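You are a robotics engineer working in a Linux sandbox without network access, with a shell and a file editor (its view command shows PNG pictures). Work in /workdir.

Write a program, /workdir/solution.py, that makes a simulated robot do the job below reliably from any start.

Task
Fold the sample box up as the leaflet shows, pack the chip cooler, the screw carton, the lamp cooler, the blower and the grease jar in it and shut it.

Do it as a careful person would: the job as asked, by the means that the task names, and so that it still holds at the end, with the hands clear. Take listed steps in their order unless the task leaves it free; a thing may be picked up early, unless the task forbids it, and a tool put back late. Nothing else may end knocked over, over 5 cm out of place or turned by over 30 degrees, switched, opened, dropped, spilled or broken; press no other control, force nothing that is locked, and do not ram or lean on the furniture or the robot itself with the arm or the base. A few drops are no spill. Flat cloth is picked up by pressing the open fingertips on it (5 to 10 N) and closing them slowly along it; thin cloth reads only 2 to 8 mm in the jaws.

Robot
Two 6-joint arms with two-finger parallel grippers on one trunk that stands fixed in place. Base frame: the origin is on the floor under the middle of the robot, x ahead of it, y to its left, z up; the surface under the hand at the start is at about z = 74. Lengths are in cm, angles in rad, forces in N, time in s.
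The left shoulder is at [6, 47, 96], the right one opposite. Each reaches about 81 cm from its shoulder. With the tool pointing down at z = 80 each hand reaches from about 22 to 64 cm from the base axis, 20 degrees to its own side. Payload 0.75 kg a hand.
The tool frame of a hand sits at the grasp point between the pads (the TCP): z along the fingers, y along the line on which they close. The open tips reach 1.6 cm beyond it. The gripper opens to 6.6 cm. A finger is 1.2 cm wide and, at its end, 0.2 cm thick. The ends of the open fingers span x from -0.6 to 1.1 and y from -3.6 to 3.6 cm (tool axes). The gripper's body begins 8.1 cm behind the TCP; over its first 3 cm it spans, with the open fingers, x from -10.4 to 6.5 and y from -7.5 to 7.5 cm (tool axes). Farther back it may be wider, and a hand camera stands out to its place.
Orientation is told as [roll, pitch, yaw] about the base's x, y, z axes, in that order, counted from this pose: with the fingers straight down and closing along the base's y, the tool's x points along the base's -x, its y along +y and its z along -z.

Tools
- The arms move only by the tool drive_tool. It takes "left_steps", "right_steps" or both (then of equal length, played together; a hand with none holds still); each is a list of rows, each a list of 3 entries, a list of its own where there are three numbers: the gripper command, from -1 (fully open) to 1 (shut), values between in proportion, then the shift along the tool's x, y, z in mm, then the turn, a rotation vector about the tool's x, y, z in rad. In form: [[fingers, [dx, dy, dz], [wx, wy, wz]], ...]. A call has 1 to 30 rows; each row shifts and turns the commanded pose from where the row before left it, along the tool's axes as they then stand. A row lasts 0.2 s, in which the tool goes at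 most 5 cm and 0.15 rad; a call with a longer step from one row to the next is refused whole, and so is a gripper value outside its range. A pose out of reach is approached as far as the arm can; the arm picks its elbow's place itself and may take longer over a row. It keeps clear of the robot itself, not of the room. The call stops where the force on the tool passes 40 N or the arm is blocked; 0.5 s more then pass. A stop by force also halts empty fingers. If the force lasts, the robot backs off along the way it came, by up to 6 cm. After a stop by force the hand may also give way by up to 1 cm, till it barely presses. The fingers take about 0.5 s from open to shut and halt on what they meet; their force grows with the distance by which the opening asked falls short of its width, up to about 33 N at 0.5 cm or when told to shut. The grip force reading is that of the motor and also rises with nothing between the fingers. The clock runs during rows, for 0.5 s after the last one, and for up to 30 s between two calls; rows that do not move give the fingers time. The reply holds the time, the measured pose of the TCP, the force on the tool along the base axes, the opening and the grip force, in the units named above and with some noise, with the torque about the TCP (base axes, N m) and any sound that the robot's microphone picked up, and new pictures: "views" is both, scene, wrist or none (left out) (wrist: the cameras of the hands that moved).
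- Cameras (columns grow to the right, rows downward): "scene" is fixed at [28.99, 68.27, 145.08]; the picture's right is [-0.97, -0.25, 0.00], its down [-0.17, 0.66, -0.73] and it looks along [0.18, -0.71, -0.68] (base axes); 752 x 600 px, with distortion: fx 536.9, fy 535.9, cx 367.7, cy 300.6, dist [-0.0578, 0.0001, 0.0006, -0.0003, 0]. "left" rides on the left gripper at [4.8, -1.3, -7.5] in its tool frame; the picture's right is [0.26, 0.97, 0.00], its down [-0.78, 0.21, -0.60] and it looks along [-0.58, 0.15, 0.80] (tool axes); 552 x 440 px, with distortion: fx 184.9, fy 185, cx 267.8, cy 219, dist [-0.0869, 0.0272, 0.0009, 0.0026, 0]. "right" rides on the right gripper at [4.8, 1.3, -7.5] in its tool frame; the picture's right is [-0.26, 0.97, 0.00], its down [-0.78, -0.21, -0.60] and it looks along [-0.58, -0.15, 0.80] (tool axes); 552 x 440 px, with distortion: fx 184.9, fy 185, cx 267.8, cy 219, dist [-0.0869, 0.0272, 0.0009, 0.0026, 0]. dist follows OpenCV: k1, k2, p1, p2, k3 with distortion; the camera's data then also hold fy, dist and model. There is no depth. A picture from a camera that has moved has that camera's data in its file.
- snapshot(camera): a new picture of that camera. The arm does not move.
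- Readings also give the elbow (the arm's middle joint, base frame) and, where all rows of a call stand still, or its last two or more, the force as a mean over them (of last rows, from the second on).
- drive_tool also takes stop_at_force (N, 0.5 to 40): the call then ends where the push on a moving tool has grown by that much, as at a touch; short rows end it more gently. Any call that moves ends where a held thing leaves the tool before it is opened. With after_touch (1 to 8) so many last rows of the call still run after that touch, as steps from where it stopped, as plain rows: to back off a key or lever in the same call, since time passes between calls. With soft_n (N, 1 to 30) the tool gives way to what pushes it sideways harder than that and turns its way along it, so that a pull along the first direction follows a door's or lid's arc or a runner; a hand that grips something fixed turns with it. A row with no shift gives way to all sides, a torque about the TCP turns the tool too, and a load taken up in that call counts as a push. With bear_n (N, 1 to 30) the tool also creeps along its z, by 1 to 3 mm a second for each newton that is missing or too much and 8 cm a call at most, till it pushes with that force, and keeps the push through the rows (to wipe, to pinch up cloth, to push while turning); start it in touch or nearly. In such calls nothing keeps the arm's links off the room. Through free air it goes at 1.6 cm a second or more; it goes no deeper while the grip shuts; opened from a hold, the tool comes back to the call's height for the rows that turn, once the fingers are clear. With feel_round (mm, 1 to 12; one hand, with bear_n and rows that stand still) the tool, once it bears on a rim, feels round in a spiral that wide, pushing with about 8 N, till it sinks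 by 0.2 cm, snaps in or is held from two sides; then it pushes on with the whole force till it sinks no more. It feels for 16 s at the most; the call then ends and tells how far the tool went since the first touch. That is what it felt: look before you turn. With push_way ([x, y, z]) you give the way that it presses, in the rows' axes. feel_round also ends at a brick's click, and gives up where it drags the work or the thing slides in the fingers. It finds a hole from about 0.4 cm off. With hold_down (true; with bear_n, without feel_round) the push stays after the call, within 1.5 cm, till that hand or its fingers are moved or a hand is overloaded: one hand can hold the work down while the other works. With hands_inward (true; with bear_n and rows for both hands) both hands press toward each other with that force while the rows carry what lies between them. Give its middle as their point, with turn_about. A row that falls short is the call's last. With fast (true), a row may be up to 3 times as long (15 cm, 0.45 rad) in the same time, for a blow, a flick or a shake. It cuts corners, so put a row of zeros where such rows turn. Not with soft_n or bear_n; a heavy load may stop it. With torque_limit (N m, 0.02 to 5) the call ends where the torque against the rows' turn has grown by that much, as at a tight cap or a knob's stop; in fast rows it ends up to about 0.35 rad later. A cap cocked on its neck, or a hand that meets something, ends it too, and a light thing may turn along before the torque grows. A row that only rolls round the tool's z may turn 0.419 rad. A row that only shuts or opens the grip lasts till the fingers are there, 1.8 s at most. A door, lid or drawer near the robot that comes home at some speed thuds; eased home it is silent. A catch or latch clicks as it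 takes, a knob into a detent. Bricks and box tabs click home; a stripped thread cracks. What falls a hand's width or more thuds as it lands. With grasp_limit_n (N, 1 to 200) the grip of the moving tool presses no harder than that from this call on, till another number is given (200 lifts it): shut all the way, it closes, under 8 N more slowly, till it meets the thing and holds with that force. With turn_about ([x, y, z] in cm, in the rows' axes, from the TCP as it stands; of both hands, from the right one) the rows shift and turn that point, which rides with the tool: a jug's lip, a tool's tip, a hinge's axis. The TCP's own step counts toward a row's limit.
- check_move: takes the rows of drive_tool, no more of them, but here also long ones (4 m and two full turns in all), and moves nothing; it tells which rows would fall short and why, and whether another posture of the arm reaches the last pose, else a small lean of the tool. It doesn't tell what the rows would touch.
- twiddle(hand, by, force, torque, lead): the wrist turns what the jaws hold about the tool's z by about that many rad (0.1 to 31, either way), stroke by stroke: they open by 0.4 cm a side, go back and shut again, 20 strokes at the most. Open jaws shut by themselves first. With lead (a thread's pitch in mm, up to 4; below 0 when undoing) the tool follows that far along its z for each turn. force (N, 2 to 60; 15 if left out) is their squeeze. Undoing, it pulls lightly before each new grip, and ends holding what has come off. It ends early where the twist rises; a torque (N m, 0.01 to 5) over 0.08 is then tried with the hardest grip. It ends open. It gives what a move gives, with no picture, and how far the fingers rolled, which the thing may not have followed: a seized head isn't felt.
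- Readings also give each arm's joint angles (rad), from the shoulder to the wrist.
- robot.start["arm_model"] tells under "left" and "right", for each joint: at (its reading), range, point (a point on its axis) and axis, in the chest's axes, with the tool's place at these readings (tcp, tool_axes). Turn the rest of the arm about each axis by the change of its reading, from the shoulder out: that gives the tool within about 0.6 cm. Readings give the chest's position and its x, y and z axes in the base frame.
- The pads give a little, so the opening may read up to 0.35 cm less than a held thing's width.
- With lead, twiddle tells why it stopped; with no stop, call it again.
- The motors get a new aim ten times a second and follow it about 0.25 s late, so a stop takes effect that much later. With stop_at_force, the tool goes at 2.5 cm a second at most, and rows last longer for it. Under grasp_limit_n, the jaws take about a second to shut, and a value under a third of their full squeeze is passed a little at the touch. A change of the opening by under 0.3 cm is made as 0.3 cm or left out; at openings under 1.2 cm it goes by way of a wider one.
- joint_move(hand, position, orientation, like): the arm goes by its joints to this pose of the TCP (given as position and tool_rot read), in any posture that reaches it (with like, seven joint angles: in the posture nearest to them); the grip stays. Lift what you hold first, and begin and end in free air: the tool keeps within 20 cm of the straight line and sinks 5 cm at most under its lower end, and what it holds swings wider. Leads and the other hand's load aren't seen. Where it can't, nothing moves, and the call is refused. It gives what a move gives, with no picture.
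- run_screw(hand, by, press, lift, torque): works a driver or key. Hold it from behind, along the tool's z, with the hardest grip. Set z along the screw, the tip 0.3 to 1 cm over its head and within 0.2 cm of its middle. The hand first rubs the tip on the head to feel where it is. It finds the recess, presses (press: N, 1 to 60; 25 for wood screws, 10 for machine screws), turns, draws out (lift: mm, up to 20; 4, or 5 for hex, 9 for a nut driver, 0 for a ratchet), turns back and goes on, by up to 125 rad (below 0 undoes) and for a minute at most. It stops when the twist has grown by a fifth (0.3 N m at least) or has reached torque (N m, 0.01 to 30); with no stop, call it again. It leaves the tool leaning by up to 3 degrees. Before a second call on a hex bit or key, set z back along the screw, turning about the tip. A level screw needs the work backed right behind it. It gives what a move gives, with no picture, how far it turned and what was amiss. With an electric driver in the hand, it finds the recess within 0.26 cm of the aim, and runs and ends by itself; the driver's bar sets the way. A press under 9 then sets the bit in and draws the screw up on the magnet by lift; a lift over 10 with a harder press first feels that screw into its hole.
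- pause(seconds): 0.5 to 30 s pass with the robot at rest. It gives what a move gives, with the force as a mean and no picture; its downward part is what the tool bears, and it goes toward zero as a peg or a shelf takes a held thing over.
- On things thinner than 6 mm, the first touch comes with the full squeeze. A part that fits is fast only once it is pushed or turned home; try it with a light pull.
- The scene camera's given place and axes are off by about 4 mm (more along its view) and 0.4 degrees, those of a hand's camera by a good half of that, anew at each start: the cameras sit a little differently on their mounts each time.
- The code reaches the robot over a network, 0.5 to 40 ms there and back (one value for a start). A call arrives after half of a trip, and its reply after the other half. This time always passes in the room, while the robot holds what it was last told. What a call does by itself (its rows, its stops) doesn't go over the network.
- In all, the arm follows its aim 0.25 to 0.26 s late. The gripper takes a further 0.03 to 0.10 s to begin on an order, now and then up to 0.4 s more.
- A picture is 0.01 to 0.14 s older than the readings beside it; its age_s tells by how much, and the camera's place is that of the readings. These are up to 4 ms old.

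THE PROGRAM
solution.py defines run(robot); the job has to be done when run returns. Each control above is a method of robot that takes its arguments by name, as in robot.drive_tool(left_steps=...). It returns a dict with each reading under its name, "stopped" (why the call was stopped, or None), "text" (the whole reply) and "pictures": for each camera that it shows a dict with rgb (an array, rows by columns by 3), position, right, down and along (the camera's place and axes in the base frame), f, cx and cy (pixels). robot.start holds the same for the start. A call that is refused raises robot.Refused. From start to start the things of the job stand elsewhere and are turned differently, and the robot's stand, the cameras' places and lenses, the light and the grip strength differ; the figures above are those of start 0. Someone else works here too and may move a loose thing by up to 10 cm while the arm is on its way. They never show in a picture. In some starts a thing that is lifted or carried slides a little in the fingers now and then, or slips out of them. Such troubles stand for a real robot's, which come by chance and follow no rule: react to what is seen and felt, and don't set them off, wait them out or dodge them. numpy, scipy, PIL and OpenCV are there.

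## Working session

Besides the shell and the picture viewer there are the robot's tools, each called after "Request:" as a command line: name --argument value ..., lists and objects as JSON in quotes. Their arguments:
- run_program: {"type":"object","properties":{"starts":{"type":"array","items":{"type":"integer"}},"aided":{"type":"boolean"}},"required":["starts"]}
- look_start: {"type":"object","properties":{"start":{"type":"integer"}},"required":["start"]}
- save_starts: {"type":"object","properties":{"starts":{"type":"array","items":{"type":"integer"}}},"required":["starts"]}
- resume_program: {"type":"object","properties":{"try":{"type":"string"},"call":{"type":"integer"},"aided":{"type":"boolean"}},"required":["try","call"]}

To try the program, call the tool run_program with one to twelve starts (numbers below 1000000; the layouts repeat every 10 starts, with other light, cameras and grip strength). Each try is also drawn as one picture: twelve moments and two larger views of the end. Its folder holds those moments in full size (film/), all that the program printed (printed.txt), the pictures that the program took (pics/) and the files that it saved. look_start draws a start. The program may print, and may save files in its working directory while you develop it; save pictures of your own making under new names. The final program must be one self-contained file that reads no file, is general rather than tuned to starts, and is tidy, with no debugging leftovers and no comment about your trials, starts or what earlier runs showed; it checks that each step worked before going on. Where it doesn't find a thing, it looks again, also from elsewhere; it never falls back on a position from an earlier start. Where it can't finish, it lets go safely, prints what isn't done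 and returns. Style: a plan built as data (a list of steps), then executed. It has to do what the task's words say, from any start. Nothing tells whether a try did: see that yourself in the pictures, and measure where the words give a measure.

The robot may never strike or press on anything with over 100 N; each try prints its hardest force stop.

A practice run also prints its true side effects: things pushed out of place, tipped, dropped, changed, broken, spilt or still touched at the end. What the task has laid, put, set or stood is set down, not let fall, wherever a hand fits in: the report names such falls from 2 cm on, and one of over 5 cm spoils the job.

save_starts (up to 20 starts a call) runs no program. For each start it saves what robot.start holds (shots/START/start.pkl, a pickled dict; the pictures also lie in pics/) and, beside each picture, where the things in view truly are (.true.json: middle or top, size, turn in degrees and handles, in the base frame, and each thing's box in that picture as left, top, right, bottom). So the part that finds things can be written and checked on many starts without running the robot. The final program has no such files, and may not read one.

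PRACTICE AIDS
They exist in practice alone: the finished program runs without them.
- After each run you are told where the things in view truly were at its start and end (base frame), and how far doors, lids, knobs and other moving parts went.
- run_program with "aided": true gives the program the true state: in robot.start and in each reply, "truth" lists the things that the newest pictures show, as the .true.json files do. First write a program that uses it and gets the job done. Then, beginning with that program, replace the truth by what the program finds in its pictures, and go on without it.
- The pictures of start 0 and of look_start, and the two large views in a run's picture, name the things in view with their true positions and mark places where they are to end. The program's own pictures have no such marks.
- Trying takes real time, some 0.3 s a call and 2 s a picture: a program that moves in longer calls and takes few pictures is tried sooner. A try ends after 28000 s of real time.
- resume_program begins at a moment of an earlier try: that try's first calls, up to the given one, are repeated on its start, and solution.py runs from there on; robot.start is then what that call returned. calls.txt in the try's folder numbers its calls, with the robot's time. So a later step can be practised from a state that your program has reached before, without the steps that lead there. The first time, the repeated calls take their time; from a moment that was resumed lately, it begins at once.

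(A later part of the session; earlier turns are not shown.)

```bash
cd /workdir/dev; cat fold.py walls.py plan.py dbg.py off.py mont.py an13.py an14.py
```

```text
# flap: (its width, the stretch of its crease where the free edge runs straight)
FLAPS = {'near': (WALL, -6.5, 6.5), 'far': (WALL, -6.5, 6.5), 'near_wing': (4.32, 20.0, 26.5), 'far_wing': (4.32, 20.0, 26.5),
         'tuck': (4.3, -6.5, 6.5), 'inner': (4.98, -2.5, 2.5)}
FLIPS = (1, -1)
LEAN = 40
FLOOR = CARD / 2


def gap_for(width, angle, u, lean):
    """The opening at which jaws astride a crease hold its flap at this angle."""
    a, p = rad(angle), rad(lean)
    along, normal, closing = np.array([[math.cos(a), math.sin(a)], [math.sin(a), -math.cos(a)], [math.cos(p), math.sin(p)]])
    tip = np.array([u, FLOOR + 0.2 * max(0.0, closing[1])])
    if angle < 90 + lean:
        return (width * along + CARD / 2 * normal - tip) @ closing
    return (CARD / 2 - tip @ normal) / (closing @ normal)


def bend_for(rest):
    """How far a crease has to be bent so that it springs back to this angle."""
    return 15 + rest / 0.6


def rest_after(bend):
    return 0.6 * (bend - 15)


class Folder(Bench):
    """Folds the flaps that one hand can manage, and moves the box to where that hand works well."""

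    def stance(s, arm, name, stations):
        """Where along a crease, and which way round, the jaws best go through these (u, lean, gap) stations."""
        F, (_, lo, hi), things = s.box.frames(), FLAPS[name], s.things([name])

        def cost(at, flip):
            H = crease(F, name, at)
            return sum(strain(arm, astride(H, u, 0.1, lean, gap, flip), things) for u, lean, gap in stations) + \
                0.01 * (at - (lo + hi) / 2) ** 2 + 0.05 * abs(arm.joints(astride(H, 0, 0, 0, OPEN, flip), None)[0][5] - arm.q[5])
        at, flip = min(((at, flip) for at in np.linspace(lo, hi, 7) for flip in FLIPS), key=lambda c: cost(*c))
        note('stance', name, round(at, 1), flip, round(cost(at, flip), 1))
        return at, flip

    def fold_flap(s, name, rest, place=None):
        """Bends a flap up, stroke by stroke, until it stays at the wanted angle."""
        arm, extra, reached, stance = s.left, 0, 0, None
        for stroke in range(16):
            if place and np.abs(s.box.state[:3] - place).max() > 4 and s.carry(place):
                stance = None
            stance = stance or s.stance(arm, name, [(-1.5, -2.5, OPEN), (-1.5, 30, 5), (-4.2, LEAN, 1.5)][:2 + (rest > 30)])
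            s.go(arm, astride(crease(s.box.frames(), name, stance[0]), -3, 9, 0, OPEN, stance[1]), width=OPEN, rest=1)
            s.look(arm)
            angle, H = max(0.0, s.box[name]), crease(s.box.frames(), name, stance[0])
            if angle > rest - 3:
                return
            extra += (rest - angle) / 0.6 * (reached >= bend_for(rest))
            if angle < 26:
                reached = s.lift_stroke(arm, name, H, stance[1], angle)
            else:
                reached = s.over_stroke(arm, name, H, stance[1], angle, min(bend_for(rest) + extra, 172))
            s.let_go(arm, H, stance[1])
            s.box.expect(name, max(angle, rest_after(reached)), 5 if reached < 25 else 15)
        raise Failed(f'the {name} flap does not stay up')

    def pin(s, arm, H, flip, u, force):
        """Sets the open jaws down astride a flap and presses the card on the table inside its crease."""
        s.rig.move({arm: astride(H, u, 1.0, -2.5, OPEN, flip)}, free=True)
        s.rig.move({arm: astride(H, u, FLOOR, -2.5, OPEN, flip)}, speed=0.4)
        return not s.rig.move({arm: astride(H, u, 0.1, -2.5, OPEN, flip)}, push={arm: [0, 0, -force]})['stopped']

    def lift_stroke(s, arm, name, H, flip, angle):
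        """The outer finger takes a flat flap's edge up by friction as the hand leans; returns the bend reached."""
        width, reached = FLAPS[name][0], angle
        edge = gap_for(width, angle, 0, 0)
        u = -0.3 if name == 'inner' else max(edge + 0.4 - OPEN, -1.9)
        if not s.pin(arm, H, flip, u, 19 if angle < 4 else 16):
            return reached
        s.rig.move({arm: astride(H, u, 0.1, -2.5, edge - u, flip)}, width=0, grasp_limit_n=12 if angle < 4 else 8, rest=4)
        for lean in (16, 25, 34):
            r = s.rig.move({arm: astride(H, u, 0.1, lean, arm.gap - 0.1, flip)}, speed=1.2, push={arm: [0, 0, -17 if lean < 20 else -14]})
            tell(s, arm, H, flip, 'lift')
            if r['stopped'] or arm.gap < gap_for(width, angle + 1.5 * lean, u, lean) - 0.9:
                return max(reached, 20)
            reached = angle + 1.4 * lean
        return reached

    def over_stroke(s, arm, name, H, flip, angle, bend):
        """The closing jaws take a raised flap on over the pinning fingertip; returns the bend reached."""
        width = FLAPS[name][0]
        u = max(gap_for(width, angle, 0, 0) + 0.4 - OPEN, -4.4)
        bend = min(bend, np.interp(-u, [2.6, 3.8], [125, 172]))
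        if not s.pin(arm, H, flip, u, 14):
            return angle
        angles = np.linspace(angle, bend, 2 + int((bend - angle) / 7))[1:]
        leans = np.clip(angles - max(angle, 56) - 4, -2.5, LEAN)
        gaps = [min(OPEN, gap_for(width, a, u, p)) for a, p in zip(angles, leans)]
        r = s.rig.move({arm: [astride(H, u, 0.1, p, g, flip) for p, g in zip(leans, gaps)]}, width=gaps, speed=1.6, grasp_limit_n=200, rest=1)
        tell(s, arm, H, flip, f'over {bend:.0f} u{u:.1f} want gap {gaps[-1]:.2f}')
        return (angle + bend) / 2 if r['stopped'] else bend

    def let_go(s, arm, H, flip):
        """Takes the press off, opens the jaws about the inner fingertip and rights the hand."""
        T = inv(H) @ arm.now
        u, lean = xf(T, [TIP[0], -flip * arm.gap / 2, TIP[2]])[0], math.degrees(math.atan2(T[0, 2], -T[2, 2]))
        s.rig.move({arm: astride(H, u, 0.1, lean, arm.gap, flip)}, push={arm: [0, 0, -7]})
        arm.width, gaps = arm.gap, list(np.linspace(arm.gap, OPEN, 3)[1:])
        s.rig.move({arm: [astride(H, u, 0.1, lean, g, flip) for g in gaps]}, width=gaps, grasp_limit_n=200, push={arm: [0, 0, 0]})
        s.rig.move({arm: [backed(arm.aim, 2), astride(H, u, 8, 0, OPEN, flip)]}, speed=2.5)

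    def carry(s, place):
        """Takes the box by a standing flap and draws it over the table to a place; False if no flap stands."""
        arm, handles = s.left, [n for n in FLAPS if s.box[n] > 24 and n != 'inner']

        def grip(name, at, flip):
            a, lean = rad(s.box[name]), np.clip(s.box[name] - 90, -25, 5)
            R = ry(-rad(lean)) @ frame([0, 0, -1], [flip, 0, 0])
            return crease(s.box.frames(), name, at) @ tip_pose(R, 1.8 * np.array([math.cos(rad(90 + lean)), 0, math.sin(rad(90 + lean))]))

        def cost(option):
            T = grip(*option)
            return strain(arm, T) + strain(arm, box_pose(*place) @ inv(s.box.pose) @ T) + 0.002 * (option[1] - np.mean(FLAPS[option[0]][1:])) ** 2
        for attempt in range(3 if handles else 0):
            if np.abs(s.box.state[:3] - place).max() < 1.5:
                return True
            best = min([(n, at, flip) for n in handles for at in np.linspace(*FLAPS[n][1:], 5) for flip in FLIPS], key=cost)
            s.go(arm, backed(grip(*best), 7), width=OPEN, rest=1)
            s.look(arm)
            shift, T = box_pose(*place) @ inv(s.box.pose), grip(*best)
            note('carry', best, round(cost(best), 1))
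            s.rig.move({arm: T}, speed=1.5)
            s.rig.move({arm: [T] * 6}, width=np.linspace(5.5, 0, 6), grasp_limit_n=200, rest=1)
            s.rig.move({arm: [raised(T, 0.5), raised(shift @ T, 0.5), shift @ T]}, speed=2.0, rest=1)
            s.rig.move({arm: shift @ T}, width=OPEN, rest=1)
            s.rig.move({arm: backed(shift @ T, 7)}, rest=1)
            s.box.state[:3] = place
            s.box.expect(best[0], max(s.box[best[0]], rest_after(65)), 8)
            s.look(arm, slid=2.0)
        return bool(handles) and np.abs(s.box.state[:3] - place).max() < 3

    def move_box(s, place):
        if not s.carry(place):
            raise Failed('the box could not be moved to where the hands reach it')
class Builder(Folder):
    """The folds for which one hand holds the box down while the other works."""

    def slants(s, arm, at, tilts):
        """Ways of pointing a hand at a place, from about the side of its shoulder."""
        azimuth = math.degrees(math.atan2(*(at - arm.chain.S)[1::-1]))
        return [frame(lean(azimuth + turn, tilt), lean(azimuth + turn + roll, 90))
                for tilt in tilts for turn in (-50, -25, 0, 25, 50) for roll in (0, 45, 90, 135, 180, 225, 270, 315)]

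    def hold(s, arm, y, work):
        """Presses the box's floor on the table with shut fingertips, clear of the other hand's poses."""
        other, things = s.other(arm), s.things(['base'])
        swept = np.vstack([np.vstack([xf(T, hand_points(other.side)), arm_line(other, other.joints(T, None)[0])]) for T in work])

        def cost(T):
            return strain(arm, T, things) + short_of(body_gap(T, arm.side, swept), 6, 1.5) + short_of(finger_gap(T, 0, things), 1.5, 0.7) + \
                short_of(cdist(arm_line(arm, arm.joints(T, None)[0]), swept).min(), 10, 2) + 3 * (1 + T[2, 2])
        spots = xf(s.box.pose, [[x, y, FLOOR] for x in (-2, 1)])
        T = min((tip_pose(R, p) for p in spots for R in s.slants(arm, p, (10, 22, 34))), key=cost)
        note('hold', arm.hand, round(cost(T), 1), 'tilt', round(math.degrees(math.acos(-T[2, 2]))))
        T = inv(s.box.pose) @ T
        s.go(arm, raised(s.box.pose @ T, 8), width=0, rest=1)
        s.look(arm)
        T = s.box.pose @ T
        T = raised(T, 0.5 * abs(T[2, 0]) + 0.2 * abs(T[2, 1]))
        s.rig.move({arm: raised(T, 1.0)}, free=True)
        s.rig.move({arm: T}, speed=0.4)
        s.rig.move({arm: [T] * 3}, push={arm: [0, 0, -16]})
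        where(s, arm, 'held')

    def unhold(s, arm):
        s.rig.move({arm: [arm.aim] * 2}, push={arm: [0, 0, 0]})
        s.rig.move({arm: raised(arm.aim, 8)})

    def ear_sweep(s, name, R, first, last):
        """Tool poses that take a fingertip round with an ear's outer face."""
        spot = np.sign(np.mean(OUTLINES[IX[name]], 0)) * [HX + 3.2, 12.7]
        return [tip_pose(R, xf(s.box.frames(**{name: a})[IX[name]], [*spot, -0.8])) for a in np.linspace(first, last, 2 + int(abs(last - first) / 20))]

    def fold_ears(s, end, rest):
        """Turns in the two ears at one end of the box."""
        arm, names, ways = s.right if end == 'front' else s.left, ['far_' + end, 'near_' + end], {}
        inward = s.box.pose[:3, 1] * (1 if end == 'front' else -1)
        for name in names:
            things, spots = s.things([name]), [T[:3, 3] for T in s.ear_sweep(name, np.eye(3), -15, 130)[::2]]

            def cost(R):
                poses = [tip_pose(R, p + TIP) for p in spots]
                return sum(strain(arm, T, things) + short_of(finger_gap(T, 0, things), 1.0, 0.5) for T in poses) + \
                    strain(arm, backed(poses[0], 7)) + 6 * abs(R[:, 2] @ s.box.pose[:3, 0]) + 2 * short_of(R[:, 2] @ inward, 0.55, 0.3)
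            ways[name] = min(s.slants(arm, spots[1], (25, 35, 45)), key=cost)
            note('ear', name, round(cost(ways[name]), 1), np.round(s.box.pose[:3, :3].T @ ways[name], 1).T.tolist())
        s.hold(s.other(arm), 5.0 if end == 'front' else -5.0, [T for n in names for T in s.ear_sweep(n, ways[n], -15, 130)[::2]])
        for name in names:
            bend = bend_for(rest) - 5
            for attempt in range(4):
                path = s.ear_sweep(name, ways[name], s.box[name] - 18, bend)
                s.go(arm, backed(path[0], 6), width=0)
                s.rig.move({arm: path}, speed=1.2)
                where(s, arm, name)
                back = s.ear_sweep(name, ways[name], bend, rest - 20)
                s.rig.move({arm: back + [raised(back[-1], 7)]}, speed=2.5, rest=1)
                s.box.expect(name, rest, 20)
                s.box.expect(PANELS[name][0], s.box[PANELS[name][0]], 4)
                s.look(arm, slid=0.5)
                if s.box[name] > rest - 10:
                    break
                bend = min(bend + 12, 155)
            else:
                raise Failed(f'the {name} ear does not stay in')
        s.unhold(s.other(arm))

    def pinch_path(s, at, flip):
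        """Tool poses that hold the inner wall by its faces and so stand the front wall up."""
        path = []
        for t in np.linspace(0, 1, 7):
            front, lean = s.box['front'] + t * (90 - s.box['front']), -35 + 30 * t
            F = s.box.frames(front=front, rim=(90 + lean - front) / 2 * t)
            H = crease(F, 'front', at)
            apex = xf(inv(H), crease(F, 'inner', at)[:3, 3])
            R = ry(-rad(lean)) @ frame([0, 0, -1], [flip, 0, 0])
            path.append(H @ tip_pose(R, apex - 2.8 * R[:, 2]))
        return path

    def roll_path(s, at, flip, front):
        """Poses and openings that push the front wall upright with one finger and roll the inner wall over with the other."""
        H = crease(s.box.frames(), 'front', at)
        stations = [(4.4 * math.cos(rad(a)) + 0.3, 4.4 * math.sin(rad(a)) - 0.4, -42, 0) for a in np.linspace(front - 18, 85, 5)]
        stations += [(0.15, 4.0, -42, 0), (0.15, 4.0, -42, 2.0), (0.15, 4.0, -38, 3.6), (0.15, 3.8, -28, 4.6), (0.15, 3.4, -18, 4.8),
                     (0.15, 2.8, -10, 4.4), (0.15, 2.2, -6, 3.4), (0.15, 1.8, -4, 2.2), (0.15, 1.6, -2, 1.0)]
        return [astride(H, u, w, lean, gap, flip, 1) for u, w, lean, gap in stations], [p[3] for p in stations]

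    def roll_front(s):
        """Stands the front wall up and rolls the inner wall over the ears until its tabs click home."""
        arm, things = s.right, s.things(['front', 'rim', 'inner'])

        def cost(option):
            return sum(strain(arm, T, things) for T in s.pinch_path(*option)[::3] + s.roll_path(*option, 45)[0][::3]) + 0.02 * option[0] ** 2
        option = min([(at, flip) for at in (-4, -2, 0, 2) for flip in FLIPS], key=cost)
        note('front', option, round(cost(option), 1))
        s.hold(s.left, 5.5, s.pinch_path(*option)[::3] + s.roll_path(*option, 45)[0][::3])
        s.go(arm, backed(s.pinch_path(*option)[0], 7), width=5.6, rest=1)
        s.look(arm, slid=0.5)
        path = s.pinch_path(*option)
        s.rig.move({arm: path[0]}, speed=1.2)
        where(s, arm, 'open')
        s.rig.move({arm: path[:1] * 6}, width=np.linspace(4.5, 0, 6), grasp_limit_n=200)
        where(s, arm, 'pinched')
        s.rig.move({arm: path}, speed=1.0)
        where(s, arm, 'up')
        s.rig.move({arm: path[4]}, speed=1.5)
        s.rig.move({arm: path[4]}, width=OPEN, rest=1)
        s.rig.move({arm: backed(path[4], 8)}, rest=1)
        for name, angle in (('front', 45), ('rim', 0), ('inner', 20)):
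            s.box.expect(name, angle, 12)
        s.look(arm, slid=0.5)
        path, gaps = s.roll_path(*option, s.box['front'])
        s.go(arm, backed(path[0], 5), width=0)
        s.rig.move({arm: path[:6]}, width=gaps[:6], speed=1.0)
        where(s, arm, 'upright')
        for T, g in zip(path[6:], gaps[6:]):
            s.rig.move({arm: T}, width=[g], speed=1.0, views='both' if g in (4.6, 3.4) else None)
            where(s, arm, 'roll')
        s.rig.move({arm: path[-1]}, width=0, rest=2)
        where(s, arm, 'shut')
        s.rig.move({arm: path[-1]}, width=4, rest=2)
        s.rig.move({arm: backed(path[-1], 8)}, rest=1)
        for name in ('front', 'rim', 'inner'):
            s.box.expect(name, 90, 3)
        s.look(arm, slid=0.5)
        s.unhold(s.left)
class Job(Builder):
    pass


SIDES, ENDS, WINGS = (42, 20, 3), (42, 7, -15), (43, 11, 8)
PLAN = [
    ('survey',),
    ('fold_flap', 'tuck', 28),
    ('move_box', SIDES),
    ('fold_flap', 'near', 86, SIDES),
    ('fold_flap', 'far', 86, SIDES),
    ('fold_flap', 'inner', 22, SIDES),
    ('move_box', ENDS),
    ('fold_ears', 'front', 70),
    ('fold_ears', 'back', 70),
    ('roll_front',),
    ('move_box', WINGS),
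    ('fold_flap', 'near_wing', 91, WINGS),
    ('fold_flap', 'far_wing', 91, WINGS),
]
import pickle,base64,zlib
TN={'near':'left side','far':'right side','near_front':'left front ear','far_front':'right front ear','near_back':'left back ear','far_back':'right back ear','front':'front wall','rim':'wall top','inner':'inner wall','back':'back wall','lid':'lid','near_wing':'left lid wing','far_wing':'right lid wing','tuck':'lid flap'}
TQ=np.zeros(15); TB=[0,0,0]; SHOTS=[]; BENCH=[]
def tq(r):
    for t in r.get('truth',[]):
        if t['name']=='sample box': TB[:]=[*t['centre'][:2],t['yaw']]
        for k,v in TN.items():
            if t['name']=='sample box '+v: TQ[IX[k]]=t['now']
    return TQ
SH=dict(zip(NAMES,'B n f nF fF nB fB F R I K L nW fW T'.split()))
def angles(q): return ' '.join(f"{SH[n]}{v:.0f}" for n,v in zip(NAMES,q) if abs(v)>1)
LINES=[]
def note(*a):
    line=f"{BENCH[0].rig.last['time_s']:.0f} "+' '.join(map(str,a)); LINES.append(line)
    if VERBOSE: print(line)
def seen(s,sights,count,share,tries):
    q=tq(s.rig.robot.lasttruth); b=s.box.state
    note(f"look#{len(SHOTS)} {count} {share:.2f}{'' if tries==1 else ' x%d'%tries} {np.round(b[:3],1)} {angles(b[3:])} | d{np.round(b[:3]-TB,1)} {angles(q)}")
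    SHOTS.append(dict(state=b.copy(),doubt=s.box.doubt.copy(),truth=(list(TB),q.copy()),views=[dict(png=cv2.imencode('.png',v.view.rgb)[1],T=v.view.T,K=v.view.K,d=v.view.d) for v in sights]))
def tell(s,a,H,flip,tag):
    T=inv(H)@a.now; i,o=[xf(T,[.38,k*flip*a.gap/2,1.6])[::2] for k in(-1,1)]; r=s.rig.last
    note(f"{tag} {np.round(i,1)} {np.round(o,1)} gap{a.gap} g{r[a.hand+'_grip_force']} F{np.round(a.force)}",angles(tq(r)),'STOP' if r['stopped'] else '')
def where(s,a,tag):
    r=s.rig.last; B=inv(s.box.pose)
    note(f"{tag} {a.hand[0]} tip{np.round(xf(B@a.now,TIP),1)} err{np.round(xf(B@a.now,TIP)-xf(B@a.aim,TIP),1)} gap{a.gap} g{r[a.hand+'_grip_force']} F{np.round(a.force)}",angles(tq(r)),np.round(TB,1),'STOP' if r['stopped'] else '',s.rig.sounds or ''); s.rig.sounds=[]
class Spy:
    def __init__(s,robot): s.robot=robot; s.start=robot.start; s.Refused=robot.Refused; s.lasttruth={}
    def __getattr__(s,k):
        f=getattr(s.robot,k)
        def call(**kw):
            r=f(**kw)
            if 'truth' in r: s.lasttruth=r; tq(r)
            if r.get('stopped'): note('STOP',r['stopped'][:90])
            return r
        return call
def dump(o):
    if isinstance(o,(Arm,Rig,Bench,Box,Chain)): return {'@':type(o).__name__,**{k:dump(v) for k,v in o.__dict__.items() if k not in('robot','last','left','right','arms')}}
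    return o
def checkpoint(s,k):
    pickle.dump(dict(step=k,time=s.rig.last['time_s'],bench=dump(s),arms={h:dump(a) for h,a in s.rig.arms.items()},TQ=TQ,TB=TB),open(f'ck{k}.pkl','wb'))
def load(d):
    if isinstance(d,dict) and '@' in d:
        o=object.__new__(Job if d['@']=='Job' else globals()[d['@']]); o.__dict__.update({k:load(v) for k,v in d.items() if k!='@'}); return o
    return d
def restore(robot,blob):
    c=pickle.loads(zlib.decompress(base64.b64decode(blob))); s=load(c['bench']); g=s.rig
    g.robot,g.last,g.arms=robot,robot.start,{h:load(a) for h,a in c['arms'].items()}
    s.left,s.right=g.left,g.right=g.arms['left'],g.arms['right']; TQ[:]=c['TQ']; TB[:]=c['TB']
    return s,c['step']
def run(robot):
    np.set_printoptions(suppress=True,linewidth=200)
    robot=Spy(robot)
    s,k0=restore(robot,BLOB) if BLOB else (Job(robot),0)
    BENCH[:]=[s]; SHOTS.clear(); LINES.clear()
    try:
        for k,(name,*args) in list(enumerate(PLAN))[k0:UNTIL]:
            note('==',k,name,*args); getattr(s,name)(*args); checkpoint(s,k+1)
    except Failed as e: print('FAILED',e)
    finally:
        pickle.dump(SHOTS,open('shots.pkl','wb')); open('notes.txt','w').write('\n'.join(LINES)+'\n')
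import os
HERE=os.path.dirname(os.path.abspath(__file__))
for f in open(HERE+'/parts.txt').read().split(): exec(compile(open(HERE+'/'+f+'.py').read(),f+'.py','exec'))
import pickle,time,json,sys,glob
from PIL import Image
np.set_printoptions(linewidth=200,suppress=True,precision=2)
def note(*a): print(*a)
def draw(sight,F,k=2):
    v=sight.view; im=cv2.resize(v.rgb,None,fx=k,fy=k,interpolation=cv2.INTER_CUBIC)
    def dots(uv,c):
        for p in uv:
            if np.all(np.abs(p)<3000): cv2.circle(im,(int((p[0]+.5)*k),int((p[1]+.5)*k)),1,c,-1)
    for i,P in enumerate(OUTLINES):
        Q=np.array([[*(a+(b-a)*t),0] for a,b in sides_of(P)[:len(P)] for t in np.linspace(0,1,14)]); uv,ok=v.sees(xf(F[i],Q)); dots(uv[ok],(255,0,255))
    m=np.abs(sight.misses(F))<2; n=len(sight.edge)
    e=v.proj(sight.eye+sight.edge*20); dots(e[m[:n]],(0,0,255)); dots(e[~m[:n]],(255,0,0))
    b=v.proj(sight.eye+sight.brown*20); dots(b[m[n:]],(0,255,255)); dots(b[~m[n:]],(255,255,0))
    return im
def sheet(ims,out='/tmp/m.png',cols=2,w=700):
    h=int(w*.8); rows=(len(ims)+cols-1)//cols; M=np.zeros((rows*h,cols*w,3),np.uint8)
    for j,im in enumerate(ims): M[j//cols*h:j//cols*h+h,j%cols*w:j%cols*w+w]=cv2.resize(im,(w,h),interpolation=cv2.INTER_AREA)
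    Image.fromarray(M).save(out)
def rundir(r): return glob.glob(f'{HERE}/../runs/{r}*')[0]
def shots(r): return pickle.load(open(rundir(r)+'/shots.pkl','rb'))
def toview(d):
    T,K=d['T'],d['K']
    return View(dict(rgb=cv2.imdecode(d['png'],1),right=T[:3,0],down=T[:3,1],along=T[:3,2],position=T[:3,3],f=K[0,0],fy=K[1,1],cx=K[0,2],cy=K[1,2],dist=d['d']))
class Fake:
    def __init__(s,k=0): s.start=pickle.load(open(f'{HERE}/../shots/{k}/start.pkl','rb'))
import sys,glob
from PIL import Image,ImageDraw
def mont(files,out,cols=3,w=552):
    ims=[Image.open(f).convert('RGB') for f in files]
    h=int(w*0.8)
    rows=(len(ims)+cols-1)//cols
    m=Image.new('RGB',(w*cols,h*rows))
    for j,(im,f) in enumerate(zip(ims,files)):
        im=im.resize((w,h),Image.LANCZOS); ImageDraw.Draw(im).text((4,4),f.split('/')[-1],fill=(255,255,0))
        m.paste(im,((j%cols)*w,(j//cols)*h))
    m.save(out)
if __name__=='__main__':
    mont(sys.argv[4:],sys.argv[1],int(sys.argv[2]),int(sys.argv[3]))
from off import *
ims=[]
for n in ('126_left','136_left','114_left','126_scene'):
    p=loadpic('../runs/022_start0/pics/'+n); 
    if 'position' not in p: print(p.keys())
    v=View(p); t=time.time(); s=Sight(v); t1=time.time()
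    b=Box([42,0,2]); b.expect('tuck',50,20); r=b.fit([s],3)
    print(n,len(s.grid),len(s.edge),len(s.brown),b.state[:3],b['tuck'],b.spread[[0,1,2,-1]],r,round(t1-t,2),round(time.time()-t1,2)); ims.append(draw(s,b.frames()))
sheet(ims)
from off import *
import off
s=Job(Fake()); res=[]
for x in (40,43,46):
  for y in (10,14,18,22,28):
    for yaw in (-30,-20,-10,0,10):
        place=(x,y,yaw); s.box=Box(place); out=[]
        if room_gap(skin(s.box.frames())+[0,0,5])<3: continue
        off.note=lambda *a: out.append(a[1:])
        s.things=lambda w:None
        for n in ('near','far','near_wing','far_wing'): s.stance(s.left,n,[(-1.5,-2.5,OPEN),(-1.5,30,4),(-4.2,32,1.5)])
        res.append((sum(o[3] for o in out),place,[(float(o[1]),o[2],float(o[3])) for o in out]))
for r in sorted(res)[:10]: print(r[1:])
```

Request:
resume_program --try "026_start1" --call 42 --aided true

```text
start 1: the program ran to its end; ended at 573 s after 384 calls; force stops 3, the hardest at 40 N; side effects: none; picture: runs/027_start1/film.png
truly, at the start (base frame, cm): sample box middle [42.0, 3.9, 74.1], turned 13.0 degrees; chip cooler middle [36.5, -21.9, 75.2], turned -65.0 degrees; sample box inside top [42.0, 4.0, 74.3], turned 13.0 degrees; screw carton middle [42.6, -34.2, 75.1], turned -107.0 degrees; lamp cooler middle [46.3, -25.4, 75.2], turned -98.0 degrees; blower middle [60.3, -19.6, 75.0], turned -125.0 degrees; grease jar middle [57.0, -35.9, 75.4], turned -105.0 degrees; sample box left side middle [29.6, 1.0, 74.1], turned to 0.0 degrees (shut 90.0, open 0.0); sample box left back ear middle [27.1, 11.9, 74.1], turned to 0.0 degrees (shut 90.0, open 0.0); sample box left front ear middle [32.1, -9.9, 74.1], turned to -0.0 degrees (shut 90.0, open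 0.0); sample box back wall middle [39.5, 14.8, 74.1], turned to -0.0 degrees (shut 90.0, open 0.0); sample box front wall middle [44.5, -7.1, 74.1], turned to -0.0 degrees (shut 90.0, open 0.0); sample box wall top middle [45.2, -9.9, 74.1], turned to -0.0 degrees (shut 90.0, open 0.0); sample box left lid wing middle [25.6, 23.0, 74.1], turned to 0.0 degrees (shut 90.0, open 0.0); sample box inner wall middle [45.8, -12.6, 74.1], turned to -0.0 degrees (shut 90.0, open 0.0); sample box lid middle [37.1, 25.3, 74.1], turned to -0.0 degrees (shut 90.0, open 0.0)
truly, at the end (base frame, cm): sample box middle [41.6, 19.8, 74.2], turned 4.0 degrees; chip cooler middle [36.5, -22.4, 75.2], turned -69.0 degrees; sample box inside top [41.6, 19.9, 74.3], turned 4.0 degrees; screw carton middle [42.6, -34.2, 75.1], turned -107.0 degrees; lamp cooler middle [46.3, -25.4, 75.2], turned -98.0 degrees; blower middle [60.3, -19.6, 75.0], turned -125.0 degrees; grease jar middle [57.0, -35.9, 75.4], turned -105.0 degrees; sample box right side middle [54.3, 20.6, 74.1], turned to -0.0 degrees (shut 90.0, open 0.0); sample box right back ear middle [53.6, 31.7, 74.2], turned to 0.4 degrees (shut 90.0, open 0.0); sample box right front ear middle [55.0, 9.4, 74.2], turned to 0.1 degrees (shut 90.0, open 0.0); sample box back wall middle [40.9, 31.0, 74.2], turned to 0.0 degrees (shut 90.0, open 0.0); sample box right lid wing middle [51.8, 42.7, 74.2], turned to 0.1 degrees (shut 90.0, open 0.0); sample box front wall middle [42.3, 8.6, 74.2], turned to 0.1 degrees (shut 90.0, open 0.0); sample box wall top middle [42.5, 5.7, 74.2], turned to 0.0 degrees (shut 90.0, open 0.0); sample box lid middle [40.2, 41.7, 74.2], turned to -0.0 degrees (shut 90.0, open 0.0); sample box left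 side middle [31.0, 19.1, 76.7], turned to 79.2 degrees (shut 90.0, open 0.0)
truly, parts that move: sample box left side turns from 90 (shut) to 0 (open) degrees: 0 at the start, 0 to 146.6 on the way, 79.2 at the end; sample box left back ear turns from 90 (shut) to 0 (open) degrees: 0 at the start, -25.2 to 0.1 on the way, -7 at the end; sample box left front ear turns from 90 (shut) to 0 (open) degrees: -0 at the start, -25 to -0 on the way, -7 at the end; sample box back wall turns from 90 (shut) to 0 (open) degrees: -0 at the start, -0.7 to 0.3 on the way, 0 at the end; sample box front wall turns from 90 (shut) to 0 (open) degrees: -0 at the start, -0 to 0.3 on the way, 0.1 at the end; sample box wall top turns from 90 (shut) to 0 (open) degrees: -0 at the start, -0 to -0 on the way, 0 at the end; sample box left lid wing turns from 90 (shut) to 0 (open) degrees: 0 at the start, 0 to 0.1 on the way, 0.1 at the end; sample box inner wall turns from 90 (shut) to 0 (open) degrees: -0 at the start, -0 to -0 on the way, 0 at the end
 F[ 4. -6.  6.] n79 nF-7 nB-7 T35 
402 look#30 382 0.94 [37.1 19.8  6.3] n79 T35 | d[-0.3 -0.   0.3] n79 nF-7 nB-7 T35
409 lift [-0.3  0.2] [1.3 0.6] gap1.67 g0.1 F[ 7. -6.  5.] n79 nF-7 nB-7 T35 
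416 look#31 314 0.90 [36.1 19.8  6.6] n79 f-2 T33 | d[-0.3  0.   0.6] n79 nF-7 nB-7 T35
416 carry ('tuck', np.float64(0.0), 1) 0.0
430 look#32 459 0.94 [39.7 19.5 -1. ] n83 T34 | d[-0.4  0.1  0. ] n79 nF-7 nB-7 T35
431 look#33 505 0.94 [39.7 19.5 -1. ] n83 T34 | d[-0.4  0.1 -0. ] n79 nF-7 nB-7 T35
431 carry ('tuck', np.float64(0.0), 1) 0.0
444 look#34 457 0.95 [40.  19.3 -0.8] n83 f1 T33 | d[-0.5  0.1  0.2] n79 nF-7 nB-7 T35
449 look#35 348 0.64 x10 [39.9 19.2 -0.9] n83 f1 T35 | d[-0.6 -0.   0.1] n79 nF-7 nB-7 T35
449 carry ('near', np.float64(0.0), -1) 0.0
460 look#36 306 0.87 [42.5 19.6  2.7] n81 T35 | d[-0.3 -0.1 -0.3] n81 nF-7 nB-7 T35
460 stance far 4.3 1 0.8
463 look#37 439 0.89 [42.6 19.7  2.8] n81 T36 | d[-0.2 -0.  -0.2] n81 nF-7 nB-7 T35
470 lift [-0.6  0.2] [0.8 0.5] gap1.46 g0.3 F[ 7. -4.  8.] n81 nF-7 nB-7 T35 
474 look#38 412 0.85 [41.3 19.6  3.3] n81 T36 | d[-0.3 -0.1  0.3] n81 nF-7 nB-7 T35
481 lift [-0.8  0.2] [1.9 0.9] gap2.87 g0.1 F[ 7. -3.  5.] n81 nF-7 nB-7 T35 
485 look#39 391 0.82 [39.4 19.7  3.6] n82 T36 | d[-0.3  0.   0.6] n81 nF-7 nB-7 T35
492 lift [-1.1  0.1] [2.8 1.1] gap4.05 g0.1 F[12. -6.  8.] n81 nF-7 nB-7 T35 
496 look#40 412 0.84 [38.7 19.7  4.4] n81 T36 | d[-0.3 -0.   0.4] n81 nF-7 nB-7 T35
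503 lift [-0.8  0.1] [2.  0.9] gap2.91 g0.2 F[ 8. -7.  9.] n81 nF-7 nB-7 T35 
507 look#41 426 0.89 [38.  19.7  5. ] n81 T36 | d[-0.3 -0.   0. ] n81 nF-7 nB-7 T35
515 lift [-0.5  0.1] [1.4 0.6] gap1.94 g0.1 F[ 8. -5.  6.] n81 nF-7 nB-7 T35 
519 look#42 401 0.94 [37.  19.6  5.6] n81 T36 | d[-0.3 -0.   0.6] n81 nF-7 nB-7 T35
526 lift [-0.7  0.2] [1.8 0.8] gap2.6 g0.4 F[ 3. -4.  7.] n81 nF-7 nB-7 T35 
534 look#43 377 0.89 [36.4 19.6  6. ] n81 f-1 T32 | d[-0.3 -0.  -0. ] n81 nF-7 nB-7 T35
534 carry ('tuck', np.float64(0.0), 1) 0.0
544 look#44 415 0.83 [40.7 19.5  0.9] n81 f-1 T33 | d[-0.3  0.1 -0.1] n81 nF-7 nB-7 T35
549 look#45 335 0.64 x10 [40.8 19.3  0.8] n81 T34 | d[-0.2 -0.1 -0.2] n81 nF-7 nB-7 T35
549 carry ('near', np.float64(0.0), -1) 0.0
560 look#46 326 0.85 [42.5 19.8  2.7] n79 T35 | d[-0.3 -0.  -0.3] n79 nF-7 nB-7 T35
560 stance far 4.3 1 0.8
563 look#47 428 0.89 [42.5 19.8  2.8] n79 T36 | d[-0.3  0.  -0.2] n79 nF-7 nB-7 T35
570 lift [-0.6  0.1] [1.  0.5] gap1.65 g1.0 F[ 6. -5.  9.] n79 nF-7 nB-7 T35 
FAILED the far flap does not stay up
```

```bash
cd /workdir; cat runs/027_start1/notes.txt | cut -c1-200; cat runs/026_start1/notes.txt | cut -c1-200 | tail -70
```

```text
107 == 1 fold_flap tuck 28
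107 stance tuck 0.0 1 0.0
109 look#0 379 0.90 [41.7  3.9 13.2]  | d[-0.3  0.   0.2] 
116 lift [-1.8  0.1] [3.8 1.6] gap5.76 g12.0 F[-9. 13. 24.] T25 
118 lift [-1.6  0.2] [3.4 2.4] gap5.43 g10.7 F[-9. 16. 22.] T37 
119 lift [-1.6  0.2] [2.8 3. ] gap5.22 g11.3 F[-8. 19. 26.] T48 
124 look#1 370 0.90 [41.9  3.3 13.3] T22 | d[-0.3  0.   0.3] T21
131 lift [-1.7  0.1] [3.2 1.4] gap5.04 g6.8 F[-7. 14. 23.] T45 
132 lift [-1.7  0.2] [2.7 2.1] gap4.79 g6.7 F[-6. 15. 22.] T58 
134 lift [-1.7  0.2] [2.  2.6] gap4.48 g7.1 F[-6. 18. 26.] T71 
139 look#2 410 0.91 [41.9  3.2 13.3] T36 | d[-0.3  0.1  0.3] T35
139 == 2 move_box (42, 20, 3)
141 look#3 329 0.92 [41.9  3.2 13.1] T34 | d[-0.3  0.1  0.1] T35
141 carry ('tuck', np.float64(0.0), 1) 0.0
143 STOP stopped in row 6 (left hand): the force on the tool passed its limit at 40 N (the readings
151 look#4 400 0.95 [41.7 19.3  2. ] T33 | d[-0.3  0.1 -0. ] T35
151 == 3 fold_flap near 86 (42, 20, 3)
151 stance near 0.0 -1 0.0
155 look#5 460 0.98 [41.7 19.1  1.8] T34 | d[-0.3 -0.1 -0.2] T35
163 lift [-1.4  0.1] [4.7 1.7] gap6.29 g12.1 F[-15.   6.  23.] n23 T35 
164 lift [-1.2  0.2] [4.3 2.5] gap5.99 g10.6 F[-17.   5.  21.] n33 T35 
166 lift [-1.3  0.2] [3.7 3.3] gap5.83 g9.9 F[-20.   5.  24.] n44 T35 
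171 look#6 434 0.95 [42.2 19.2  1.6] n21 T34 | d[-0.4  0.  -0.4] n18 T35
178 lift [-1.6  0.1] [4.2 1.6] gap5.99 g7.1 F[-13.   4.  22.] n37 T35 
179 lift [-1.6  0.2] [3.7 2.4] gap5.79 g5.9 F[-17.   6.  21.] n49 T35 
180 lift [-1.7  0.2] [3.1 3.1] gap5.55 g6.6 F[-19.   4.  24.] n60 T35 
186 look#7 390 0.73 x10 [44.2 19.5  1.7] n29 T35 | d[-0.3 -0.  -0.3] n28 T35
192 STOP stopped in row 15 (left hand): the force on the tool passed its limit at 40 N (the reading
195 over 125 u-1.7 want gap 1.69 [-1.1  0.3] [2.5 2.4] gap4.16 g4.5 F[ 7. -6.  6.] n76 T35 STOP
200 look#8 399 0.97 [46.1 19.5  2. ] n40 T35 | d[-0.3 -0.1 -0. ] n38 T35
209 over 125 u-2.2 want gap 2.09 [-2.4  0.2] [-1.   1.3] gap1.77 g0.0 F[-22.   8.  23.] n113 T35 
217 look#9 422 1.00 [48.1 19.7  3.1] n59 T34 | d[-0.4  0.1  0.1] n58 T35
217 carry ('tuck', np.float64(0.0), 1) 0.0
226 look#10 409 0.96 [43.2 19.1  4.8] n59 T33 | d[-0.3  0.1 -0.2] n57 T35
228 look#11 437 0.98 [43.2 19.1  4.8] n58 T33 | d[-0.3  0.1 -0.2] n57 T35
228 carry ('tuck', np.float64(0.0), 1) 0.0
236 look#12 431 0.95 [42.4 19.5  3.1] n58 T33 | d[-0.3  0.   0.1] n57 T35
236 stance near 0.0 -1 0.0
241 look#13 387 0.80 [42.4 19.4  2.9] n58 T34 | d[-0.3 -0.1 -0.1] n57 T35
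245 STOP stopped in row 20 (left hand): the force on the tool passed its limit at 40 N (the reading
250 over 156 u-3.4 want gap 1.40 [-3.   0.7] [-2.2  1.4] gap1.12 g9.6 F[-2. -0. 15.] n144 nF-16 nB-16 T35 STOP
255 look#14 335 0.90 [43.7 19.4  4.2] n76 T35 | d[-0.4 -0.1  0.2] n75 nF-2 nB-2 T35
263 over 158 u-4.4 want gap 1.72 [-5.2  0.3] [-3.4  1.6] gap2.19 g9.9 F[-21.   6.  26.] n147 nF-22 nB-22 T35 
268 look#15 366 0.83 [45.3 20.5 10.1] n83 T35 | d[-0.4 -0.   0.1] n82 nF-7 nB-7 T35
268 == 4 fold_flap far 86 (42, 20, 3)
269 look#16 392 0.83 [45.4 20.5 10.2] n83 T35 | d[-0.3 -0.   0.2] n82 nF-7 nB-7 T35
269 carry ('near', np.float64(0.0), -1) 0.0
278 look#17 298 0.83 [42.7 20.3  3.9] n81 T35 | d[-0.3 -0.1 -0.1] n81 nF-7 nB-7 T35
278 stance far 4.3 1 0.7
281 look#18 421 0.90 [42.7 20.4  4.1] n81 T35 | d[-0.3 -0.   0.1] n81 nF-7 nB-7 T35
288 lift [-0.8  0.2] [0.9 0.6] gap1.77 g0.1 F[ 9. -4.  5.] n81 nF-7 nB-7 T35 
292 look#19 388 0.90 [41.2 20.3  5. ] n81 T35 | d[-0.3 -0.   0. ] n81 nF-7 nB-7 T35
299 lift [-0.7  0.2] [1.5 0.7] gap2.34 g0.1 F[12. -5.  2.] n81 nF-7 nB-7 T35 
303 look#20 386 0.89 [39.3 20.2  6. ] n80 f-1 T35 | d[-0.2  0.   0. ] n81 nF-7 nB-7 T35
310 lift [-0.7  0.2] [1.1 0.6] gap1.88 g0.1 F[ 7. -6.  5.] n81 nF-7 nB-7 T35 
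314 look#21 387 0.90 [37.8 20.1  7.1] n80 f-1 T35 | d[-0.3 -0.1  0.1] n81 nF-7 nB-7 T35
322 lift [-0.6  0.1] [1.4 0.6] gap2.05 g0.1 F[ 8. -7.  4.] n81 nF-7 nB-7 T35 
329 look#22 321 0.91 [36.4 20.2  7.7] n80 f-2 T33 | d[-0.3  0.1 -0.3] n81 nF-7 nB-7 T35
329 carry ('tuck', np.float64(0.0), 1) 0.0
338 look#23 413 0.82 [40.7 19.3  0.6] n81 f-1 T34 | d[-0.3  0.1  0.6] n80 nF-7 nB-7 T35
343 look#24 341 0.66 x10 [40.7 19.1  0.5] n81 T34 | d[-0.3 -0.1  0.5] n80 nF-7 nB-7 T35
343 carry ('near', np.float64(0.0), -1) 0.0
354 look#25 318 0.85 [42.6 20.   2.9] n79 T34 | d[-0.3 -0.1 -0.1] n79 nF-7 nB-7 T35
354 stance far 4.3 1 0.8
357 look#26 438 0.91 [42.6 20.1  3. ] n79 T35 | d[-0.3 -0.   0. ] n79 nF-7 nB-7 T35
364 lift [-0.8  0.2] [1.5 0.8] gap2.43 g0.1 F[14. -6.  3.] n79 nF-7 nB-7 T35 
368 look#27 406 0.87 [41.2 20.   3.8] n79 T35 | d[-0.3 -0.  -0.2] n79 nF-7 nB-7 T35
375 lift [-0.7  0.2] [1.9 0.8] gap2.72 g0.0 F[12. -5.  5.] n79 nF-7 nB-7 T35 
379 look#28 390 0.88 [39.5 20.   3.9] n79 f-1 T35 | d[-0.2  0.  -0.1] n79 nF-7 nB-7 T35
387 lift [-0.6  0.2] [1.1 0.6] gap1.79 g0.1 F[ 8. -5.  7.] n79 nF-7 nB-7 T35 
391 look#29 405 0.93 [38.1 19.9  5.4] n79 T35 | d[-0.3 -0.   0.4] n79 nF-7 nB-7 T35
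398 lift [-0.8  0.2] [1.6 0.8] gap2.49 g0.2 F[ 4. -6.  6.] n79 nF-7 nB-7 T35 
402 look#30 382 0.94 [37.1 19.8  6.3] n79 T35 | d[-0.3 -0.   0.3] n79 nF-7 nB-7 T35
409 lift [-0.3  0.2] [1.3 0.6] gap1.67 g0.1 F[ 7. -6.  5.] n79 nF-7 nB-7 T35 
416 look#31 314 0.90 [36.1 19.8  6.6] n79 f-2 T33 | d[-0.3  0.   0.6] n79 nF-7 nB-7 T35
416 carry ('tuck', np.float64(0.0), 1) 0.0
430 look#32 459 0.94 [39.7 19.5 -1. ] n83 T34 | d[-0.4  0.1  0. ] n79 nF-7 nB-7 T35
431 look#33 505 0.94 [39.7 19.5 -1. ] n83 T34 | d[-0.4  0.1 -0. ] n79 nF-7 nB-7 T35
431 carry ('tuck', np.float64(0.0), 1) 0.0
444 look#34 457 0.95 [40.  19.3 -0.8] n83 f1 T33 | d[-0.5  0.1  0.2] n79 nF-7 nB-7 T35
449 look#35 348 0.64 x10 [39.9 19.2 -0.9] n83 f1 T35 | d[-0.6 -0.   0.1] n79 nF-7 nB-7 T35
449 carry ('near', np.float64(0.0), -1) 0.0
460 look#36 306 0.87 [42.5 19.6  2.7] n81 T35 | d[-0.3 -0.1 -0.3] n81 nF-7 nB-7 T35
460 stance far 4.3 1 0.8
463 look#37 439 0.89 [42.6 19.7  2.8] n81 T36 | d[-0.2 -0.  -0.2] n81 nF-7 nB-7 T35
470 lift [-0.6  0.2] [0.8 0.5] gap1.46 g0.3 F[ 7. -4.  8.] n81 nF-7 nB-7 T35 
474 look#38 412 0.85 [41.3 19.6  3.3] n81 T36 | d[-0.3 -0.1  0.3] n81 nF-7 nB-7 T35
481 lift [-0.8  0.2] [1.9 0.9] gap2.87 g0.1 F[ 7. -3.  5.] n81 nF-7 nB-7 T35 
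485 look#39 391 0.82 [39.4 19.7  3.6] n82 T36 | d[-0.3  0.   0.6] n81 nF-7 nB-7 T35
492 lift [-1.1  0.1] [2.8 1.1] gap4.05 g0.1 F[12. -6.  8.] n81 nF-7 nB-7 T35 
496 look#40 412 0.84 [38.7 19.7  4.4] n81 T36 | d[-0.3 -0.   0.4] n81 nF-7 nB-7 T35
503 lift [-0.8  0.1] [2.  0.9] gap2.91 g0.2 F[ 8. -7.  9.] n81 nF-7 nB-7 T35 
507 look#41 426 0.89 [38.  19.7  5. ] n81 T36 | d[-0.3 -0.   0. ] n81 nF-7 nB-7 T35
515 lift [-0.5  0.1] [1.4 0.6] gap1.94 g0.1 F[ 8. -5.  6.] n81 nF-7 nB-7 T35 
519 look#42 401 0.94 [37.  19.6  5.6] n81 T36 | d[-0.3 -0.   0.6] n81 nF-7 nB-7 T35
526 lift [-0.7  0.2] [1.8 0.8] gap2.6 g0.4 F[ 3. -4.  7.] n81 nF-7 nB-7 T35 
534 look#43 377 0.89 [36.4 19.6  6. ] n81 f-1 T32 | d[-0.3 -0.  -0. ] n81 nF-7 nB-7 T35
534 carry ('tuck', np.float64(0.0), 1) 0.0
544 look#44 415 0.83 [40.7 19.5  0.9] n81 f-1 T33 | d[-0.3  0.1 -0.1] n81 nF-7 nB-7 T35
549 look#45 335 0.64 x10 [40.8 19.3  0.8] n81 T34 | d[-0.2 -0.1 -0.2] n81 nF-7 nB-7 T35
549 carry ('near', np.float64(0.0), -1) 0.0
560 look#46 326 0.85 [42.5 19.8  2.7] n79 T35 | d[-0.3 -0.  -0.3] n79 nF-7 nB-7 T35
560 stance far 4.3 1 0.8
563 look#47 428 0.89 [42.5 19.8  2.8] n79 T36 | d[-0.3  0.  -0.2] n79 nF-7 nB-7 T35
570 lift [-0.6  0.1] [1.  0.5] gap1.65 g1.0 F[ 6. -5.  9.] n79 nF-7 nB-7 T35 
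0 == 0 survey
107 survey [8, 8] True
107 == 1 fold_flap tuck 50
107 stance tuck 0.0 1 0.0
110 look#0 376 0.89 [41.7  3.9 13.1]  | d[-0.3  0.   0.1] 
117 lift [-1.8  0.1] [3.8 1.6] gap5.83 g12.2 F[-6. 14. 22.] T25 
118 lift [-1.7  0.2] [3.2 2.6] gap5.49 g9.6 F[-5. 16. 22.] T40 
121 over 98 u-1.9 want gap 3.24 [-1.7  0.2] [0.8 1.6] gap2.83 g0.0 F[-6. 16. 23.] T16 
125 look#1 381 0.90 [41.7  4.1 13.2] T18 | d[-0.3  0.1  0.2] T16
131 lift [-1.7  0.1] [3.4 1.4] gap5.24 g12.0 F[-6. 13. 24.] T41 
135 look#2 371 0.90 [42.   3.  13.3] T18 | d[-0.4  0.1  0.3] T17
142 lift [-1.8  0.1] [3.3 1.4] gap5.34 g10.0 F[-6. 14. 24.] T42 
145 look#3 372 0.90 [42.4  2.  13.5] T19 | d[-0.4  0.1  0.5] T18
152 lift [-1.7  0.1] [3.3 1.4] gap5.11 g12.8 F[-4. 14. 23.] T42 
156 look#4 367 0.90 [42.8  0.9 13.7] T20 | d[-0.3  0.1 -0.3] T19
160 STOP stopped in row 11 (left hand): the force on the tool passed its limit at 40 N (the reading
162 over 98 u-2.1 want gap 3.42 [-1.2  0.3] [2.3 2.4] gap4.1 g0.0 F[ 3. -0. -1.] T26 STOP
166 look#5 363 0.89 [42.9  0.4 13.9] T26 | d[-0.3  0.1 -0.1] T26
173 over 98 u-2.3 want gap 3.56 [-2.9  0.2] [0.1 1.9] gap3.44 g0.0 F[-8. 14. 17.] T99 
177 look#6 327 0.86 [43.9 -2.2 13.5] T49 | d[-0.3  0.1  0.5] T49
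177 == 2 carry (43, 11, 8) ['tuck']
179 look#7 372 0.88 [43.9 -2.3 13.4] T48 | d[-0.3  0.   0.4] T49
179 carry ('tuck', np.float64(0.0), 1) 0.0 0.0
189 look#8 330 0.94 [42.6 10.6  7.7] T47 | d[-0.3  0.  -0.3] T49
189 == 3 fold_flap near_wing 90
189 stance near_wing 20.0 -1 0.2
194 look#9 477 0.93 [42.6 10.6  7.7] T49 | d[-0.3 -0.  -0.3] T49
201 lift [-1.5  0.1] [3.9 1.6] gap5.59 g12.8 F[-19.   4.  20.] nW26 T49 
202 lift [-1.6  0.2] [1.7 1.8] gap3.69 g0.1 F[-10.   2.   7.] nW14 T49 
207 look#10 478 0.92 [42.9 10.5  6.6] nW15 T49 | d[-0.3  0.  -0.4] nW14 T49
213 lift [-1.8  0.1] [3.6 1.6] gap5.59 g11.8 F[-15.   5.  21.] nW40 T49 
215 lift [-1.3  0.2] [2.1 1.9] gap3.84 g12.0 F[-12.   2.  15.] nW46 T49 
220 look#11 473 0.78 [44.4 10.3  5.6] nW24 T49 | d[-0.4  0.1 -0.4] nW24 T49
224 STOP stopped in row 12 (left hand): the force on the tool passed its limit at 40 N (the reading
226 over 118 u-2.2 want gap 2.10 [-1.7  0.7] [0.8 2.2] gap2.89 g12.9 F[ 5. -3.  6.] nW64 T49 STOP
231 look#12 504 0.93 [45.9 10.   3.6] nW28 T49 | d[-0.4  0.  -0.4] nW29 T49
238 over 122 u-2.3 want gap 1.91 [-1.8  0.1] [-0.4  1. ] gap1.63 g0.1 F[-25.   5.  26.] nW119 T49 
242 look#13 454 0.95 [46.9  9.5  1. ] nW59 T49 | d[-0.3  0.1  0. ] nW59 T49
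246 STOP stopped in row 13 (left hand): the force on the tool passed its limit at 40 N (the reading
249 over 165 u-3.9 want gap 1.13 [-3.6  0.2] [-2.1  1.2] gap1.79 g0.0 F[ 3. -3.  7.] nW154 T49 STOP
254 look#14 449 0.87 [47.1  9.1 -0.2] nW84 T49 | d[-0.3  0.  -0.2] nW85 T49
261 over 165 u-4.4 want gap 1.33 [-4.1  0.1] [-3.2  0.6] gap0.97 g0.0 F[-27.   5.  24.] nW170 T49 
265 look#15 478 0.94 [47.1  9.1 -0.1] nW92 T49 | d[-0.3  0.  -0.1] nW92 T49
```

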